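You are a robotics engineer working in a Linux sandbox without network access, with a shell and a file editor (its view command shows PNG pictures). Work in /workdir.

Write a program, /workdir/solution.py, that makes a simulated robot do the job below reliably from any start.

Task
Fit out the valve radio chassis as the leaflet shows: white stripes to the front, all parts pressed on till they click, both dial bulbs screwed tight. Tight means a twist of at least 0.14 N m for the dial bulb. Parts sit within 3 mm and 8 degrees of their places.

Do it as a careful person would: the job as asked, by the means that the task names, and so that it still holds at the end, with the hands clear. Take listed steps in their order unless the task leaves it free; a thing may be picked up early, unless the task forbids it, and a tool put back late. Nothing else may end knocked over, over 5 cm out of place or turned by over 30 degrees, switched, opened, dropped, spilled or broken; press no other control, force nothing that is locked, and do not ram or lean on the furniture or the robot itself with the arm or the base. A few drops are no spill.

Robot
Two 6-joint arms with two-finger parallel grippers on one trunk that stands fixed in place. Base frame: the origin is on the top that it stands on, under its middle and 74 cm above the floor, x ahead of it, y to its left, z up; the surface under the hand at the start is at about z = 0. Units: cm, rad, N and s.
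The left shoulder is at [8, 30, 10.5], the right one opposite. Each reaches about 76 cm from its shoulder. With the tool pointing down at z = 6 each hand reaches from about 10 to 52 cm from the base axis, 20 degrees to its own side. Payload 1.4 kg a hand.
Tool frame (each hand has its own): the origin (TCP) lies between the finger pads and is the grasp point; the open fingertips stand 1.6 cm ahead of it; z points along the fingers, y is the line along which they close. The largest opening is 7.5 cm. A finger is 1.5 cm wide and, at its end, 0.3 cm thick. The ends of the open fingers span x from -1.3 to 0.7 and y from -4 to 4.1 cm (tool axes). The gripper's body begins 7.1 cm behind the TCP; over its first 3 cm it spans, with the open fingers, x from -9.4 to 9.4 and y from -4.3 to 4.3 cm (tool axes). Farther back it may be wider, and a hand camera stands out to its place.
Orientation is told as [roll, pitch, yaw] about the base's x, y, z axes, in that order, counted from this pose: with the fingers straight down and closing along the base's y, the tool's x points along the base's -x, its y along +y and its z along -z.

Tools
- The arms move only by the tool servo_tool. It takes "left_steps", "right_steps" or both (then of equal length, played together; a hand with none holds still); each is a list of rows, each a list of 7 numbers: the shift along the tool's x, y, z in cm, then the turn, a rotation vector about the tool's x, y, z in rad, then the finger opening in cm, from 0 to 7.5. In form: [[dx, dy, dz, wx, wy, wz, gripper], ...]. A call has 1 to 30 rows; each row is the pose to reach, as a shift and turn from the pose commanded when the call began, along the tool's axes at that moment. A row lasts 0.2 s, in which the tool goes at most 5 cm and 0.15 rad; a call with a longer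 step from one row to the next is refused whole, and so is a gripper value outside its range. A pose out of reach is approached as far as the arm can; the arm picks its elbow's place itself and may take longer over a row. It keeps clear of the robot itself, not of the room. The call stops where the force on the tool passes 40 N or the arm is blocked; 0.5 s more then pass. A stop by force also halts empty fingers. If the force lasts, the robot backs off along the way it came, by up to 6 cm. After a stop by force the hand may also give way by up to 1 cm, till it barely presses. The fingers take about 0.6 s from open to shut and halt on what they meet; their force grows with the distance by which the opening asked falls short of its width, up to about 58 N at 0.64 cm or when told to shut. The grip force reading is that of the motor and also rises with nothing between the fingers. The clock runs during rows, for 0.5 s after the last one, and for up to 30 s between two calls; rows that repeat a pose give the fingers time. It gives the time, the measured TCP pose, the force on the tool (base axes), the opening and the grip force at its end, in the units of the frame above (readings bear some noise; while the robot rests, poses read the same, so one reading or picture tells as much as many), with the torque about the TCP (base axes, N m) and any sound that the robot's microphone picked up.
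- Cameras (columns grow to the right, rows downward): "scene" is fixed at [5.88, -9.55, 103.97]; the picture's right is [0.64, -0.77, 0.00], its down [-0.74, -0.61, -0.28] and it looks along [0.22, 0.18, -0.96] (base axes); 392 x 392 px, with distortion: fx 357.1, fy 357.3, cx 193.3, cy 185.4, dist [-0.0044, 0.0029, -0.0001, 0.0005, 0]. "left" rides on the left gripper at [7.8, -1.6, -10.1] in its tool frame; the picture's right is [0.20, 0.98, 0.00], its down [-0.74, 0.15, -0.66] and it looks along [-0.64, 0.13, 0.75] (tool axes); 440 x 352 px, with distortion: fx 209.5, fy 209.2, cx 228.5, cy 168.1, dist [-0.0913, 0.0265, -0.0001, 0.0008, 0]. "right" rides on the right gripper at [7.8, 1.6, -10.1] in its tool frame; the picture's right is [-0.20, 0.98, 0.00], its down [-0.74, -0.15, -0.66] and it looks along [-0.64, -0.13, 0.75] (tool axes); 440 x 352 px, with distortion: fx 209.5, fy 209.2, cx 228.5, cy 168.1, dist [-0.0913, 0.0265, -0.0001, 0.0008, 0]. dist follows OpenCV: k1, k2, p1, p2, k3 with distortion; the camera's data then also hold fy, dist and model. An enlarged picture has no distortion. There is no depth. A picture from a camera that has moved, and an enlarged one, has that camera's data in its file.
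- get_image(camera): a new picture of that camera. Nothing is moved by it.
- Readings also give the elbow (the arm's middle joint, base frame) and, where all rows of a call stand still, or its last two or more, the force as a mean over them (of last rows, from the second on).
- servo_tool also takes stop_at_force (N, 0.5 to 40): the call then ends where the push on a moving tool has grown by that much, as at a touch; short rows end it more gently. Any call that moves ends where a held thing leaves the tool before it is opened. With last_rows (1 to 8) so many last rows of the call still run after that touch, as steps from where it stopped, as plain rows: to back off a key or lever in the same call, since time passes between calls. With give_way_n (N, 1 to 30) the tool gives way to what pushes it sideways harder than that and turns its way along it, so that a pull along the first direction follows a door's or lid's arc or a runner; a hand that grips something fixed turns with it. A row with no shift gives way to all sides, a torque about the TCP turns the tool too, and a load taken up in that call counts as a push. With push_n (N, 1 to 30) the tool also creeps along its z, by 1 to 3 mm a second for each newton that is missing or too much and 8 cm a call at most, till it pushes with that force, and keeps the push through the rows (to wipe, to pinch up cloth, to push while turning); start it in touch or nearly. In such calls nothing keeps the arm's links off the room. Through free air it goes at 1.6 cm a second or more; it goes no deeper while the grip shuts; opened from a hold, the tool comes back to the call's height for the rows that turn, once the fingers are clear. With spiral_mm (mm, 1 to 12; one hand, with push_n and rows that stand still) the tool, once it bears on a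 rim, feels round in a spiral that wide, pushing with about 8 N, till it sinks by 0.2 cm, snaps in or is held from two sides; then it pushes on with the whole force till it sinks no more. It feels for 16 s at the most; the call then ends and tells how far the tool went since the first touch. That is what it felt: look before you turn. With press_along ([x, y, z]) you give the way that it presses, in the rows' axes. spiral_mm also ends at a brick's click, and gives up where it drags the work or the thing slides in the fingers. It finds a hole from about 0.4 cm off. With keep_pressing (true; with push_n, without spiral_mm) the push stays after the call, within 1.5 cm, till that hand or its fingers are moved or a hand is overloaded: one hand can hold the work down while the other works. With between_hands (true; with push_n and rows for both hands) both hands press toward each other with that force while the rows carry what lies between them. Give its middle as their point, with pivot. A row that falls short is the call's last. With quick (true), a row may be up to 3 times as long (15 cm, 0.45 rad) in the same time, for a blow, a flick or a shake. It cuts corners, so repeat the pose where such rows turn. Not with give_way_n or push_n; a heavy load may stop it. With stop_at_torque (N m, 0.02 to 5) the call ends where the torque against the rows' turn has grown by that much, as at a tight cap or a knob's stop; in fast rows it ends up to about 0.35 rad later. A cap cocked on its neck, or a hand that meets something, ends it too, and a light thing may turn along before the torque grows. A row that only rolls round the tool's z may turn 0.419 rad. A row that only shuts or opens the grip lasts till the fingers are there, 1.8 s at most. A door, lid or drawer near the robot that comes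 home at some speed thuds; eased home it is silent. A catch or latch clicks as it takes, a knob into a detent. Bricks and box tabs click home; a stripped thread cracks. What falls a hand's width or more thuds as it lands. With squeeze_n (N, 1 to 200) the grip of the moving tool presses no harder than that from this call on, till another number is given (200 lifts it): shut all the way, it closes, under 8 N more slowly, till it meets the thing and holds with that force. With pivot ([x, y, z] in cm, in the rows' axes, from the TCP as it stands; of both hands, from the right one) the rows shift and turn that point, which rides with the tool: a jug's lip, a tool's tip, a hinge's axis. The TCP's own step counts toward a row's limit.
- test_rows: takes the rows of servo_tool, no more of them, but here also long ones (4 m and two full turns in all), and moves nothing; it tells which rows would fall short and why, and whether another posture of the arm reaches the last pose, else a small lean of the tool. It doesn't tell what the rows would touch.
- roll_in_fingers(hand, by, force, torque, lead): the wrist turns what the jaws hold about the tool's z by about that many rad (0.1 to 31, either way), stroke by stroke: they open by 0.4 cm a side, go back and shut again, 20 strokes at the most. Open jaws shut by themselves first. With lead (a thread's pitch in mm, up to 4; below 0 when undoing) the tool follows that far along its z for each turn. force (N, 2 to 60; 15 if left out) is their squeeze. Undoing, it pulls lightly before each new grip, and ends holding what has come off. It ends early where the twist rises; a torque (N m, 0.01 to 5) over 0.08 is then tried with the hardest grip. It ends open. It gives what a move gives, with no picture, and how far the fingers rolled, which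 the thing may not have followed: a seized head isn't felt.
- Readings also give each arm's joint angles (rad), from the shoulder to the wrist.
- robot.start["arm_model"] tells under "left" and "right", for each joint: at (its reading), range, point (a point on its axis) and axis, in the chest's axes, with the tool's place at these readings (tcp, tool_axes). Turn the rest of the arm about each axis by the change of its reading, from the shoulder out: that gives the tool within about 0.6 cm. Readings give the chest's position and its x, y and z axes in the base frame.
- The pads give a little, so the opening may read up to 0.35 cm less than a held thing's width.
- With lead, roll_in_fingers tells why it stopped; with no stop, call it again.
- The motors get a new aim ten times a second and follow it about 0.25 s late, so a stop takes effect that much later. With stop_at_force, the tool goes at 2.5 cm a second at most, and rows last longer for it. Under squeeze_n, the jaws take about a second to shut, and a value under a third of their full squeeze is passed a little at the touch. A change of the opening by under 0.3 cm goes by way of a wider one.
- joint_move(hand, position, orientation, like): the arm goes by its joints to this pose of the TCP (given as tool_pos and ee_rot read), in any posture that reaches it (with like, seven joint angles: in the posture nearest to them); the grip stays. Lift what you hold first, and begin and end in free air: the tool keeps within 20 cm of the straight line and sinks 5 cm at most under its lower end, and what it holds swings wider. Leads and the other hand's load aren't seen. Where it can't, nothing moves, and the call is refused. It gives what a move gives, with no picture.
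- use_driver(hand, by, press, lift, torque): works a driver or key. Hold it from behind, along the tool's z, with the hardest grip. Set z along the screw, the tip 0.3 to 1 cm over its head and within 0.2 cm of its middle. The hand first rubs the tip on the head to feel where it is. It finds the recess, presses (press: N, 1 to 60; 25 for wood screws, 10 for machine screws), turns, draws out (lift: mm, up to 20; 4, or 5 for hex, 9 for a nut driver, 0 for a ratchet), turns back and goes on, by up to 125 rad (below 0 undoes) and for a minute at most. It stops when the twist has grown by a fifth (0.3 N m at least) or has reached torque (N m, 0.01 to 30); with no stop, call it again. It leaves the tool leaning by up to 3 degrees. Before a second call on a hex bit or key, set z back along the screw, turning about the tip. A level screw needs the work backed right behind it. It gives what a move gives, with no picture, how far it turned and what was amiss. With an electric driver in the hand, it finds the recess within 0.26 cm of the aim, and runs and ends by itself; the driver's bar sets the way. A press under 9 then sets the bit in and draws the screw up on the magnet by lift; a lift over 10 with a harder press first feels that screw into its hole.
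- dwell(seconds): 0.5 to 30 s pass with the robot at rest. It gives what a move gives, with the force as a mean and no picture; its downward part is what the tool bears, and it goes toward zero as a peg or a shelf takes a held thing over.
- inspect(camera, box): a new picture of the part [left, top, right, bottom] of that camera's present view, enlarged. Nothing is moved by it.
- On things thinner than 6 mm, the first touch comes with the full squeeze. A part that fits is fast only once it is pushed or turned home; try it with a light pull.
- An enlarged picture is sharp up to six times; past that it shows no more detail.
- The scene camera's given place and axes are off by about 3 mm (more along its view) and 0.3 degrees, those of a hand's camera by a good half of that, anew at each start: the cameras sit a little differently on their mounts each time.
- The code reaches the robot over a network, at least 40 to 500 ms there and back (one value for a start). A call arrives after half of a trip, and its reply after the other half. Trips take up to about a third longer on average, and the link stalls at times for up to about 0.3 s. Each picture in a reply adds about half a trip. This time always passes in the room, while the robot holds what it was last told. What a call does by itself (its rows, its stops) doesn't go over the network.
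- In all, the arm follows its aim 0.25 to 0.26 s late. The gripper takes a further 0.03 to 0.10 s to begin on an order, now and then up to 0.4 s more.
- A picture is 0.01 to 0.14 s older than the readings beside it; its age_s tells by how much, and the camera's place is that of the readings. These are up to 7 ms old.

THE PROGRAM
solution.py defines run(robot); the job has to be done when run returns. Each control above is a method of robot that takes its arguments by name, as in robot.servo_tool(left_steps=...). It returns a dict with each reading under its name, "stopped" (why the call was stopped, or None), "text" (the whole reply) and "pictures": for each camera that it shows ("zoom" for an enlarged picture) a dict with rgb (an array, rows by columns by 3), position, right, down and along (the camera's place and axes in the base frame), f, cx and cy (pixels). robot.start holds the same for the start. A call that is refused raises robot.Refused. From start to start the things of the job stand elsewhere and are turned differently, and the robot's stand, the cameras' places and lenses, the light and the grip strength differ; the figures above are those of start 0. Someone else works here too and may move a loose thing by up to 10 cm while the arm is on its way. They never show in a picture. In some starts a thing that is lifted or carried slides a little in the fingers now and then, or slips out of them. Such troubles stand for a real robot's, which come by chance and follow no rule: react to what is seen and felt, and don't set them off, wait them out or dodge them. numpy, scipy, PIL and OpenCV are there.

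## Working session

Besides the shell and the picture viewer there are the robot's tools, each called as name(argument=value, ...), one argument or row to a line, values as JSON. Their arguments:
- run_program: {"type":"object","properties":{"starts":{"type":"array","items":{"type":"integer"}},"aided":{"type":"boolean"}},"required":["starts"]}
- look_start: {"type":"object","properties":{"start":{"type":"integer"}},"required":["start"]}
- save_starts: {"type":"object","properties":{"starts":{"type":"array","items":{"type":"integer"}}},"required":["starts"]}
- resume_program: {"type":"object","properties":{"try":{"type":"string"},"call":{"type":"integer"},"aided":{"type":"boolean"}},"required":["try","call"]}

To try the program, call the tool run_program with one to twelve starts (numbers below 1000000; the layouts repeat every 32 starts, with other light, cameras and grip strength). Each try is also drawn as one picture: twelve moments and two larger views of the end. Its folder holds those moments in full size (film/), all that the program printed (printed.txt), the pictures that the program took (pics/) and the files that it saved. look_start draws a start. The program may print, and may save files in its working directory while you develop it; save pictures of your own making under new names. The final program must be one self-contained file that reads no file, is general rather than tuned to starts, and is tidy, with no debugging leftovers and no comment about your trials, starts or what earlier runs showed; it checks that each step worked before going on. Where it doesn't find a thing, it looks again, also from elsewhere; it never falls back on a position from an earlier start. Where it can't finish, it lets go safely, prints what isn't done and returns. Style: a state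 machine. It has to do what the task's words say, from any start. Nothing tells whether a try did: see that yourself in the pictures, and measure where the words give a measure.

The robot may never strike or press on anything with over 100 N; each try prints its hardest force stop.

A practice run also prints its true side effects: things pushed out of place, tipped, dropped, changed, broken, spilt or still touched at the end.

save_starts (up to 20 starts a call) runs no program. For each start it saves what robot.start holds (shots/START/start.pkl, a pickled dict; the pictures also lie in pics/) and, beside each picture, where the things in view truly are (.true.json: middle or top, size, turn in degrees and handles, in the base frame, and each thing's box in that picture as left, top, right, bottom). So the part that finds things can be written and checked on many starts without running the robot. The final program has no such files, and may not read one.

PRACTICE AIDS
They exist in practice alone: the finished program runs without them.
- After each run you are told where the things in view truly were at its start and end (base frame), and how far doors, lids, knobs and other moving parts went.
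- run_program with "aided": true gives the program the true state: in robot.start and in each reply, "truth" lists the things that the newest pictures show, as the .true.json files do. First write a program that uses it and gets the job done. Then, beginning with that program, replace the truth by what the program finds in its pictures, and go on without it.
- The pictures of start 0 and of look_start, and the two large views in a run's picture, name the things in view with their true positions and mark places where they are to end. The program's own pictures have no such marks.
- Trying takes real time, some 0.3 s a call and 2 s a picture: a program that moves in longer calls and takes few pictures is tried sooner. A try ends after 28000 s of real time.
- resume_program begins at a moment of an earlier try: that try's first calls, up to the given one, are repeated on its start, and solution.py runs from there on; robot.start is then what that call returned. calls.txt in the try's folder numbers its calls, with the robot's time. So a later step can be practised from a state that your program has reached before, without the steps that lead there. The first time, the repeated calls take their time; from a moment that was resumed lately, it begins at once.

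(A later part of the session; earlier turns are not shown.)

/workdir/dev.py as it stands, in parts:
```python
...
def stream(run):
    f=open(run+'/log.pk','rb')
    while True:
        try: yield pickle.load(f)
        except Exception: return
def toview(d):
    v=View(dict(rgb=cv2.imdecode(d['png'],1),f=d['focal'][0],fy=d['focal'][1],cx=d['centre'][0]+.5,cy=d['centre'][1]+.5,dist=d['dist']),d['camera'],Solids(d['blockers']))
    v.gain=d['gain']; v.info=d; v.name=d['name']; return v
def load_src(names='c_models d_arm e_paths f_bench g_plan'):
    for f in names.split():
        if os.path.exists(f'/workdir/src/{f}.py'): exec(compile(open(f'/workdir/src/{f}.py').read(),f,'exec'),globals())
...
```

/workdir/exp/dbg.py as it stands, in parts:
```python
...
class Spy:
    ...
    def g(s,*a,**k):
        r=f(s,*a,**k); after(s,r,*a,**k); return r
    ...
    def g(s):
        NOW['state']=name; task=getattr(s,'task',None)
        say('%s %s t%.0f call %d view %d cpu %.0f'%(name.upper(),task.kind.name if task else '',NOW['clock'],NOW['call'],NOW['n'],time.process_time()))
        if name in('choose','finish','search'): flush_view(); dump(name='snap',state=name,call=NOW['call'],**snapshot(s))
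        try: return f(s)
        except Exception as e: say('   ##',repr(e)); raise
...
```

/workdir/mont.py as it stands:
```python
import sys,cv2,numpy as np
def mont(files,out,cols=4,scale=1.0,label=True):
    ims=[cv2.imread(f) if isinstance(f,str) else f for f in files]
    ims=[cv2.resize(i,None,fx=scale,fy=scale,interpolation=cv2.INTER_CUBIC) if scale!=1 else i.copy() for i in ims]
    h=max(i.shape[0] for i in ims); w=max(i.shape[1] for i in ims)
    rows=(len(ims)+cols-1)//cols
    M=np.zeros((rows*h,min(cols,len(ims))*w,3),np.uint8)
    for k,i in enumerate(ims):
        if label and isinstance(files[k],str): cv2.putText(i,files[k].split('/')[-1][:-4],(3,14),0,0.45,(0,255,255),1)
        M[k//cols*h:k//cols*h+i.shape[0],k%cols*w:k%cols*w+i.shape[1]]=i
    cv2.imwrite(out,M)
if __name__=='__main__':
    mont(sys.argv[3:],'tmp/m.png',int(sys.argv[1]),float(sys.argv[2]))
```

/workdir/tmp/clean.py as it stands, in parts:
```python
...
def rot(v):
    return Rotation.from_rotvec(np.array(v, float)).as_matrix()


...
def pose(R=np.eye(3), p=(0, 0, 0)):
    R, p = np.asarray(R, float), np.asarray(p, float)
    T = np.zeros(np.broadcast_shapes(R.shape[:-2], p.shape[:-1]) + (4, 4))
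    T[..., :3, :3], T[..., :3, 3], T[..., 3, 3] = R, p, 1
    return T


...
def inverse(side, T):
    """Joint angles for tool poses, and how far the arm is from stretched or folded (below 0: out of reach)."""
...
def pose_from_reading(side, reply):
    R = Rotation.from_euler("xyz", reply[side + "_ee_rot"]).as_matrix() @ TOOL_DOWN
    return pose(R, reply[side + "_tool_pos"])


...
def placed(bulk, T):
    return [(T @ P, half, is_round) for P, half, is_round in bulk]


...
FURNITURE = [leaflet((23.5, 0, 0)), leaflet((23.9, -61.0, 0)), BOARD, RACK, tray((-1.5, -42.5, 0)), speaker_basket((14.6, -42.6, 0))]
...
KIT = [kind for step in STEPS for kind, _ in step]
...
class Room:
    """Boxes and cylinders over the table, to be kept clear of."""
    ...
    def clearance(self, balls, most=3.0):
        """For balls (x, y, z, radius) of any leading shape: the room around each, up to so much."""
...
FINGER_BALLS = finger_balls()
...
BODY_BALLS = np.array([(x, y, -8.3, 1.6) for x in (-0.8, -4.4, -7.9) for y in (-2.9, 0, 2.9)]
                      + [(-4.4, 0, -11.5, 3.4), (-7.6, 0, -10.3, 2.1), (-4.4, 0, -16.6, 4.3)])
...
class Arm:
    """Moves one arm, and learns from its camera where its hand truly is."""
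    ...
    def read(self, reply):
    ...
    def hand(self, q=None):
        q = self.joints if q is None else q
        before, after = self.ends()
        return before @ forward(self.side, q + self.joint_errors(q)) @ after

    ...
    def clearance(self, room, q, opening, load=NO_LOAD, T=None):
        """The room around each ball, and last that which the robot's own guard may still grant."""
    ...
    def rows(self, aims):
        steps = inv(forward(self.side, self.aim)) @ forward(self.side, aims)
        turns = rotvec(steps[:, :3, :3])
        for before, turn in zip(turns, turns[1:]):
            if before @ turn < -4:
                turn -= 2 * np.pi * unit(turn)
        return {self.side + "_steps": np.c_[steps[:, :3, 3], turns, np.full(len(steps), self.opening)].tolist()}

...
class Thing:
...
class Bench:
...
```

View /workdir/tmp/s1.png

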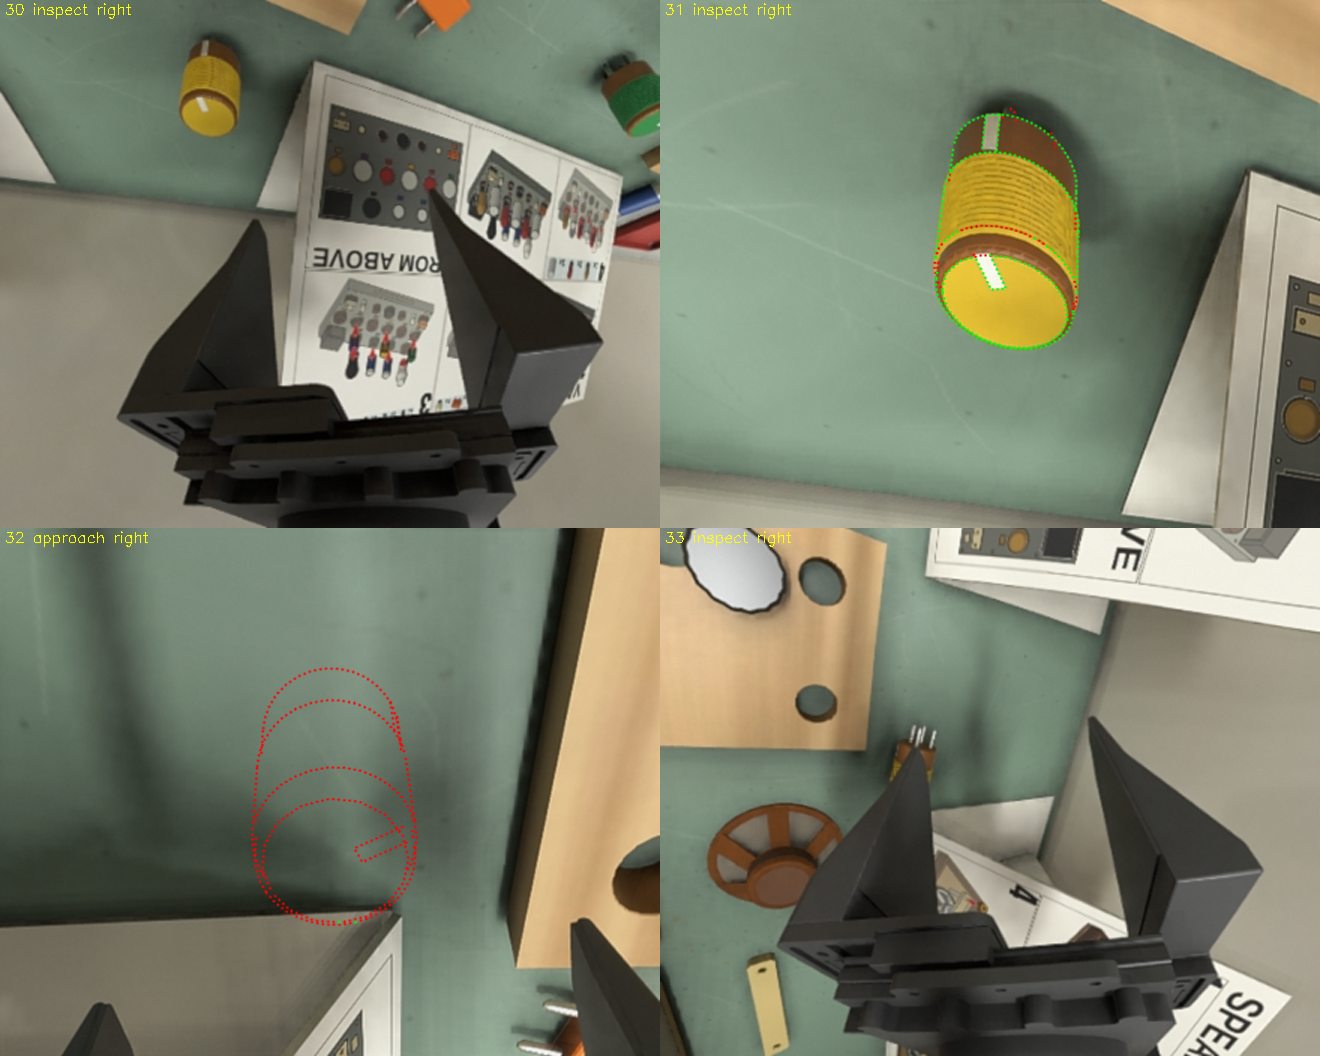

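View /workdir/tmp/s.png

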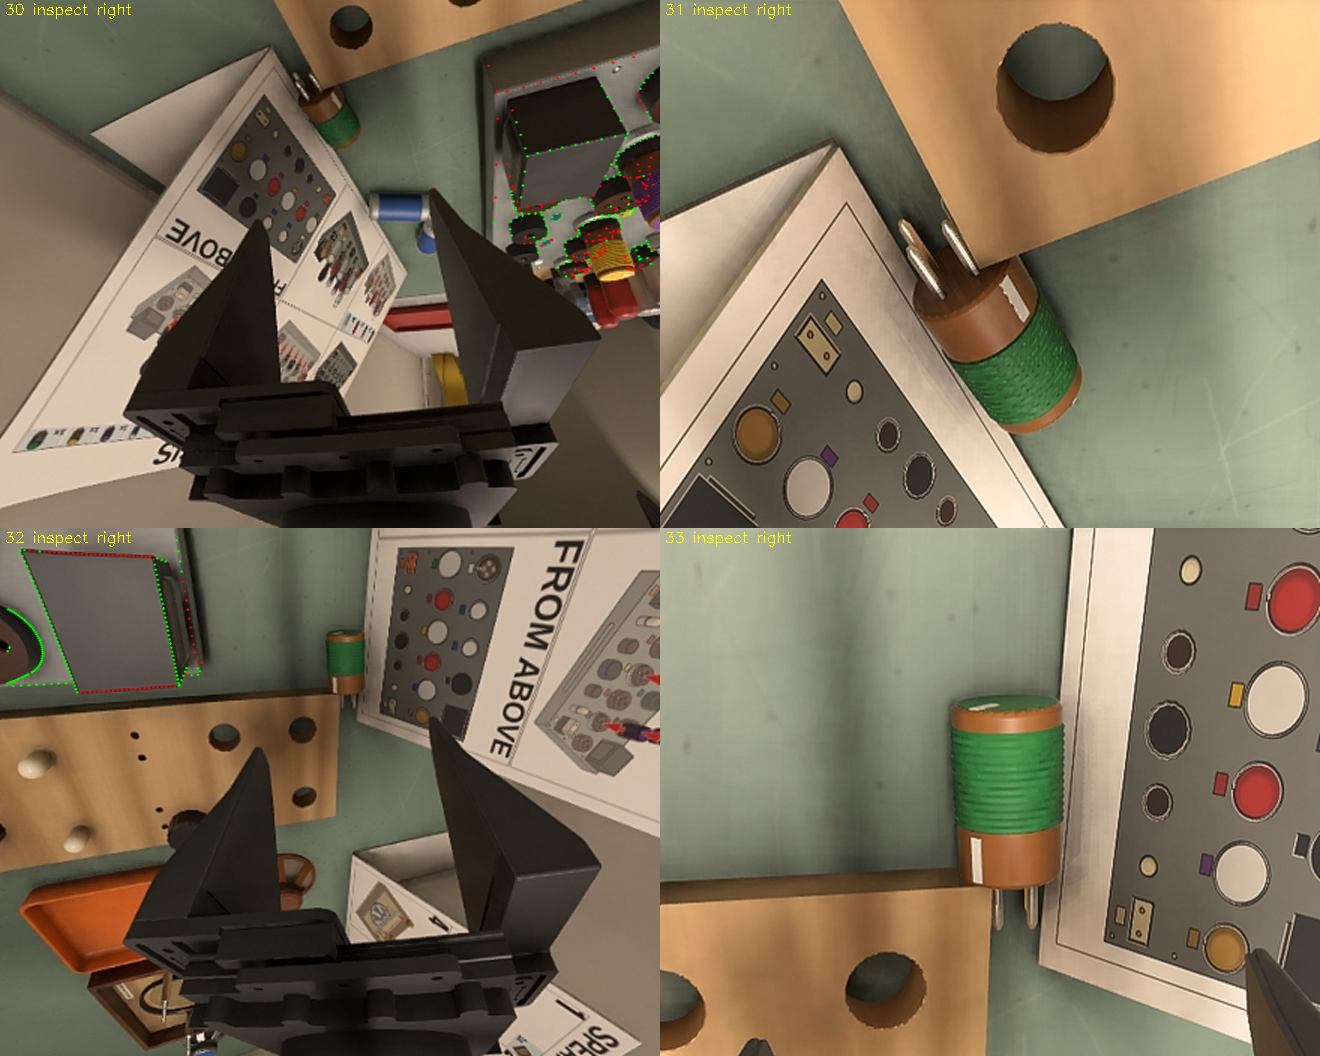

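```bash
cd /workdir && cat > exp/tl.py <<'EOF'
exec(open('/workdir/dev.py').read()); load_src()
KINDS={k.name:k for k in KIT}
class Rb: start=pickle.load(open('/workdir/shots/0/start.pkl','rb'))
arms=[Arm(Rb,s) for s in('left','right')]
def restore(d):
    b=Bench(); b.chassis=d['chassis']; b.surveyed=True; b.furniture=[Thing(FURNITURE[i],T) for i,T in d['furniture']]; b.parts=[Thing(KINDS[k],T) for k,T,_ in d['parts']]
    for p,(_,_,f) in zip(b.parts,d['parts']): p.fitted=bool(f)
    for a,s in zip(arms,d.get('arms',[])): a.errors,a.doubt,a.joints,a.gain,a.width=s['errors'],s['doubt'],s['joints'],s['gain'],s['width']; a.aim=a.joints
    return b
def load(run,n): return list(stream('/workdir/runs/%s_start%d'%(run,n)))
def snap(L,call): return restore([d for d in L if d['name']=='snap' and d['call']<=call][-1])
def view(L,n): return toview([d for d in L if d.get('n')==n and 'png' in d][0])
def callpath(L,c):
    C=[d for d in L if d['name']=='call']; k=[i for i,d in enumerate(C) if d['call']==c][0]; d=C[k]
    side=[s for s in('left','right') if s+'_steps' in d['kw']][0]; rows=np.array(d['kw'][side+'_steps'])
    T=pose_from_reading(side,C[k-1]['r'])@pose(rot(rows[:,3:6]),rows[:,:3]); return arms[side=='right'],inverse(side,T)[0],rows[:,6],d
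def tilt(T): return np.degrees([np.arctan2(T[1,0],T[0,0]),np.arccos(np.clip(T[2,2],-1,1))]).round(0)
NAMES=['f%d'%(i//2) for i in range(2*len(FINGER_BALLS))]+['body%d'%i for i in range(len(BODY_BALLS))]+['cam%d'%i for i in range(3)]+['yawm','wrist','f25','f50','f75','elbow','guard']
def save(ims,c=2,path='/workdir/tmp/s.png'):
    h,w=ims[0].shape[:2]; ims=[cv2.resize(i,(w,h)) for i in ims]
    while len(ims)%c: ims.append(ims[0]*0)
    cv2.imwrite(path,np.vstack([np.hstack(ims[i:i+c]) for i in range(0,len(ims),c)]))
EOF
cat > exp/t59.py <<'EOF'
exec(open('/workdir/exp/tl.py').read())
for n,c,name in((4,100,'yellow coil'),(2,127,'green coil')):
    L=load('021',n); b=snap(L,c+1); p=[p for p in b.parts if p.kind.name==name][0]
    arm,q,w,d=callpath(L,c); g=arm.clearance(Room(placed(p.kind.bulk,p.T)),q,7.5)[:,:-1]
    print(p.T[:3,3]); 
    for k in range(len(q)): print(q[k],arm.hand(q[k])[:3,3],NAMES[g[k].argmin()],g[k].min().round(1))
    print(arm.joints)
EOF
python exp/t59.py
```

```text
[ 50.057 -20.17    1.785]
[ 0.332  0.398  1.293  1.01  -0.141 -0.273] [ 46.547 -14.945  14.113] f0 3.0
[ 0.326  0.427  1.257  1.048 -0.143 -0.367] [ 46.811 -15.498  13.795] f0 3.0
[ 0.317  0.471  1.203  1.107 -0.146 -0.508] [ 47.218 -16.298  13.332] f0 3.0
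[ 0.309  0.515  1.149  1.165 -0.149 -0.65 ] [ 47.637 -17.054  12.876] f0 3.0
[ 0.3    0.559  1.094  1.224 -0.151 -0.792] [ 48.06  -17.758  12.419] f0 3.0
[ 0.291  0.603  1.04   1.283 -0.154 -0.934] [ 48.481 -18.403  11.953] f0 3.0
[ 0.282  0.647  0.986  1.342 -0.157 -1.076] [ 48.889 -18.985  11.472] f0 3.0
[ 0.273  0.691  0.932  1.4   -0.159 -1.218] [ 49.275 -19.499  10.971] f0 3.0
[ 0.265  0.731  0.883  1.454 -0.162 -1.347] [ 49.596 -19.904  10.496] f0 3.0
[ 0.261  0.754  0.854  1.485 -0.163 -1.423] [ 49.769 -20.115  10.207] f0 3.0
[ 0.258  0.765  0.84   1.5   -0.164 -1.459] [ 49.846 -20.208  10.068] f0 3.0
[ 0.263  0.739  0.855  1.484 -0.16  -1.457]
[45.696 35.331  1.64 ]
[0.101 0.441 1.064 1.285 0.346 0.133] [46.774 29.2   18.596] f0 3.0
[0.109 0.458 1.063 1.294 0.315 0.069] [46.663 29.747 17.892] f0 3.0
[ 0.122  0.483  1.062  1.308  0.269 -0.026] [46.497 30.559 16.844] f0 3.0
[ 0.134  0.508  1.062  1.322  0.223 -0.123] [46.325 31.373 15.807] f0 3.0
[ 0.147  0.534  1.061  1.337  0.175 -0.22 ] [46.148 32.195 14.777] f0 3.0
[ 0.16   0.56   1.06   1.351  0.128 -0.319] [45.965 33.032 13.748] f0 3.0
[ 0.173  0.586  1.059  1.366  0.079 -0.418] [45.774 33.888 12.718] f0 3.0
[ 0.186  0.612  1.058  1.381  0.031 -0.519] [45.571 34.772 11.683] f0 3.0
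[ 0.195  0.63   1.057  1.391 -0.002 -0.587] [45.428 35.379 10.989] f0 3.0
[ 0.2    0.639  1.057  1.396 -0.019 -0.621] [45.353 35.689 10.641] f0 3.0
[ 0.19   0.635  1.056  1.388 -0.    -0.613]
```

```bash
cd /workdir && ./lg 021 1 288 362; echo; ./lg 021 5 440 530; echo; ./lg 021 9 256 300
```

```text
CHECK t288 c151 v36
INSPECT t288 c151 v36 orange block
 best 0.40 n292 s1.1 view 38
 best 0.58 n293 s1.3 view 38
 sight_thing 0.59 n293 s0.3 view 38
 thing orange block True [56.17 -4.22 0.93] [-168.72 87.71]
 plan orange block cost 4.30 stops 186 160
APPROACH t292 c154 v38
 allowed False -0.3 [1.39 -0.88 2.86 0.99 0.85 -1.73]
 sight_thing 0.43 n34 s0.5 view 39
 thing orange block False [56.17 -4.22 0.93] [-168.72 87.71]
 pick left 554 of 736 z [0.64 -0.05 -0.77]
INSPECT t299 c157 v39 orange block
 best 0.63 n289 s0.8 view 41
 best 0.53 n290 s1.4 view 41
 sight_thing 0.63 n289 s0.1 view 41
 thing orange block True [56.09 -4.45 1.21] [-163.56 87.66]
 plan orange block cost 5.86 stops 277 160
APPROACH t304 c160 v41
 allowed False -0.2 [1.37 -0.88 2.87 0.97 0.85 -1.75]
 sight_thing 0.02 n87 s0.1 view 42
 thing orange block False [56.09 -4.45 1.21] [-163.56 87.66]
 pick left 550 of 736 z [0.64 -0.06 -0.77]
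INSPECT t311 c163 v42 orange block
 best 0.61 n292 s1.3 view 44
 best 0.53 n289 s1.4 view 44
 sight_thing 0.62 n292 s0.5 view 44
 thing orange block True [56.35 -4.5 0.88] [157.65 87.82]
 plan orange block cost 8.25 stops 164 160
APPROACH t321 c167 v44
 sight_thing 0.54 n234 s1.2 view 45
 thing orange block True [56.19 -4.51 0.96] [157.58 87.52]
 pick right 606 of 736 z [0.54 -0.01 -0.84]
GRIP t327 c169 v45
 down [-0.1 -0.01 -0.13 -0.12 0.16 0.24] [0.2 0.2 0. ]
 grip (0.0,) 3.08
 lifted F [-4.2 -2.4 -1.8]
CARRY t339 c179 v45
 goal False None [30.86 -19.11 0.72] [150.81 90. ] q [0.65 -0.15 2.31 0.72 0.52 1.04]
SET_DOWN t342 c180 v45
 load [0.12 0.05 0.06 0.99 0.34 -0.73]
 ## Mishap("the orange block can't be brought over its place")
RECOVER t348 c186 v46
CARRY t351 c188 v46
 goal False None [30.99 -18.63 0.72] [180. 90.] q [0.55 -0.35 2.48 0.47 0.28 0.43]
SET_DOWN t354 c189 v46
 load [0.1 0.06 0.1 0.67 0.23 -0.51]
 ## Mishap("the orange block can't be brought over its place")
RECOVER t360 c195 v47

CHECK t440 c183 v53
INSPECT t440 c183 v53 orange block
 best 0.51 n290 s1.5 view 55
 best 0.46 n297 s1.3 view 55
 sight_thing 0.52 n290 s0.3 view 55
 thing orange block True [8.78 10.28 1.01] [81.97 90.03]
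 plan orange block cost 7.08 stops 1108 76
APPROACH t443 c186 v55
 allowed False 0.9 [-2.24 0.2 2.39 0.98 -0.58 0.91]
 allowed False 0.9 [-2.24 0.2 2.4 0.97 -0.58 0.92]
 allowed False 0.9 [-2.23 0.19 2.4 0.97 -0.58 0.92]
 allowed False 0.9 [-2.23 0.2 2.41 0.96 -0.58 0.92]
 allowed False 0.9 [-2.23 0.2 2.41 0.96 -0.58 0.93]
 allowed True 0.3 [1.23 -0.39 2.52 0.99 0.02 1.54]
 sight_thing 0.62 n291 s2.1 view 56
 thing orange block True [8.5 10.4 1.01] [135.58 89.03]
 pick right 654 of 736 z [-0.02 0.01 -1. ]
GRIP t456 c194 v56
 down [-0.04 0.08 -0.02 -0.04 -0. -0.2 ] [0.1 3. -0.2]
 grip (0.0,) 3.08
 lifted F [0.5 0.5 -0.8]
CARRY t466 c201 v56
 allowed True 0.5 [1.24 -0.39 2.52 0.99 0.01 1.55]
 goal False None [ 8.19 -15.3 0.72] [165. 90.] q [1.24 -0.43 2.42 1.12 0.02 1.56]
SET_DOWN t473 c203 v56
 load [0. 0. 0. 0. 0. 0.]
 ! 474.8 ['stopped in row 1 (right hand): the held thing left the tool; the commanded pose is now the measured one']
 ## Mishap('stopped in row 1 (right hand): the held thing left the tool; the commanded pose is now the measured one')
RECOVER t475 c205 v57
 grip (3.08,) 3.1
 grip (7.5,) 7.49
SEARCH t482 c211 v57
 missing ['gold valve']

INSPECT t256 c76 v31 brown knob
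 best 0.23 n300 s0.2 view 33
 best 0.24 n235 s0.2 view 33
 best 0.26 n271 s0.3 view 33
 best 0.24 n243 s0.3 view 33
 best 0.17 n292 s0.6 view 33
 sight_thing 0.23 n300 s0.2 view 33
 thing brown knob True [29.7 4.95 6.94] [-59.71 87.78]
 plan brown knob cost 4.42 stops 2600 423
APPROACH t263 c79 v33
 allowed True 0.6 [2.07 -0.25 2.43 0.89 0.02 -1.27]
 sight_thing 0.13 n300 s5.5 view 34
 thing brown knob False [29.7 4.95 6.94] [-59.71 87.78]
 pick right 996 of 1104 z [0.02 -0.03 -1. ]
INSPECT t271 c82 v34 brown knob
 best 0.18 n216 s0.8 view 36
 best 0.36 n209 s0.1 view 36
 best 0.29 n176 s0.8 view 36
 best 0.34 n229 s0.2 view 36
 best 0.26 n281 s0.4 view 36
 sight_thing 0.19 n282 s0.3 view 36
 thing brown knob False [30.22 3.2 5.37] [-0.22 4.65]
 plan brown knob cost 2.22 direct 33 422
APPROACH t274 c85 v36
 sight_thing 0.08 n261 s6.0 view 37
 thing brown knob False [30.22 3.2 5.37] [-0.22 4.65]
 pick left 42 of 1104 z [-0.02 -0.08 -1. ]
INSPECT t289 c88 v37 brown knob
 best 0.13 n280 s0.1 view 39
 best 0.15 n280 s0.2 view 39
 best 0.24 n201 s0.7 view 39
 best 0.21 n217 s0.2 view 39
 best 0.18 n286 s0.2 view 41
 best 0.20 n284 s0.8 view 41
 best 0.23 n201 s0.2 view 41
 best 0.21 n204 s0.8 view 41
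SEARCH t300 c94 v41
 missing []
```

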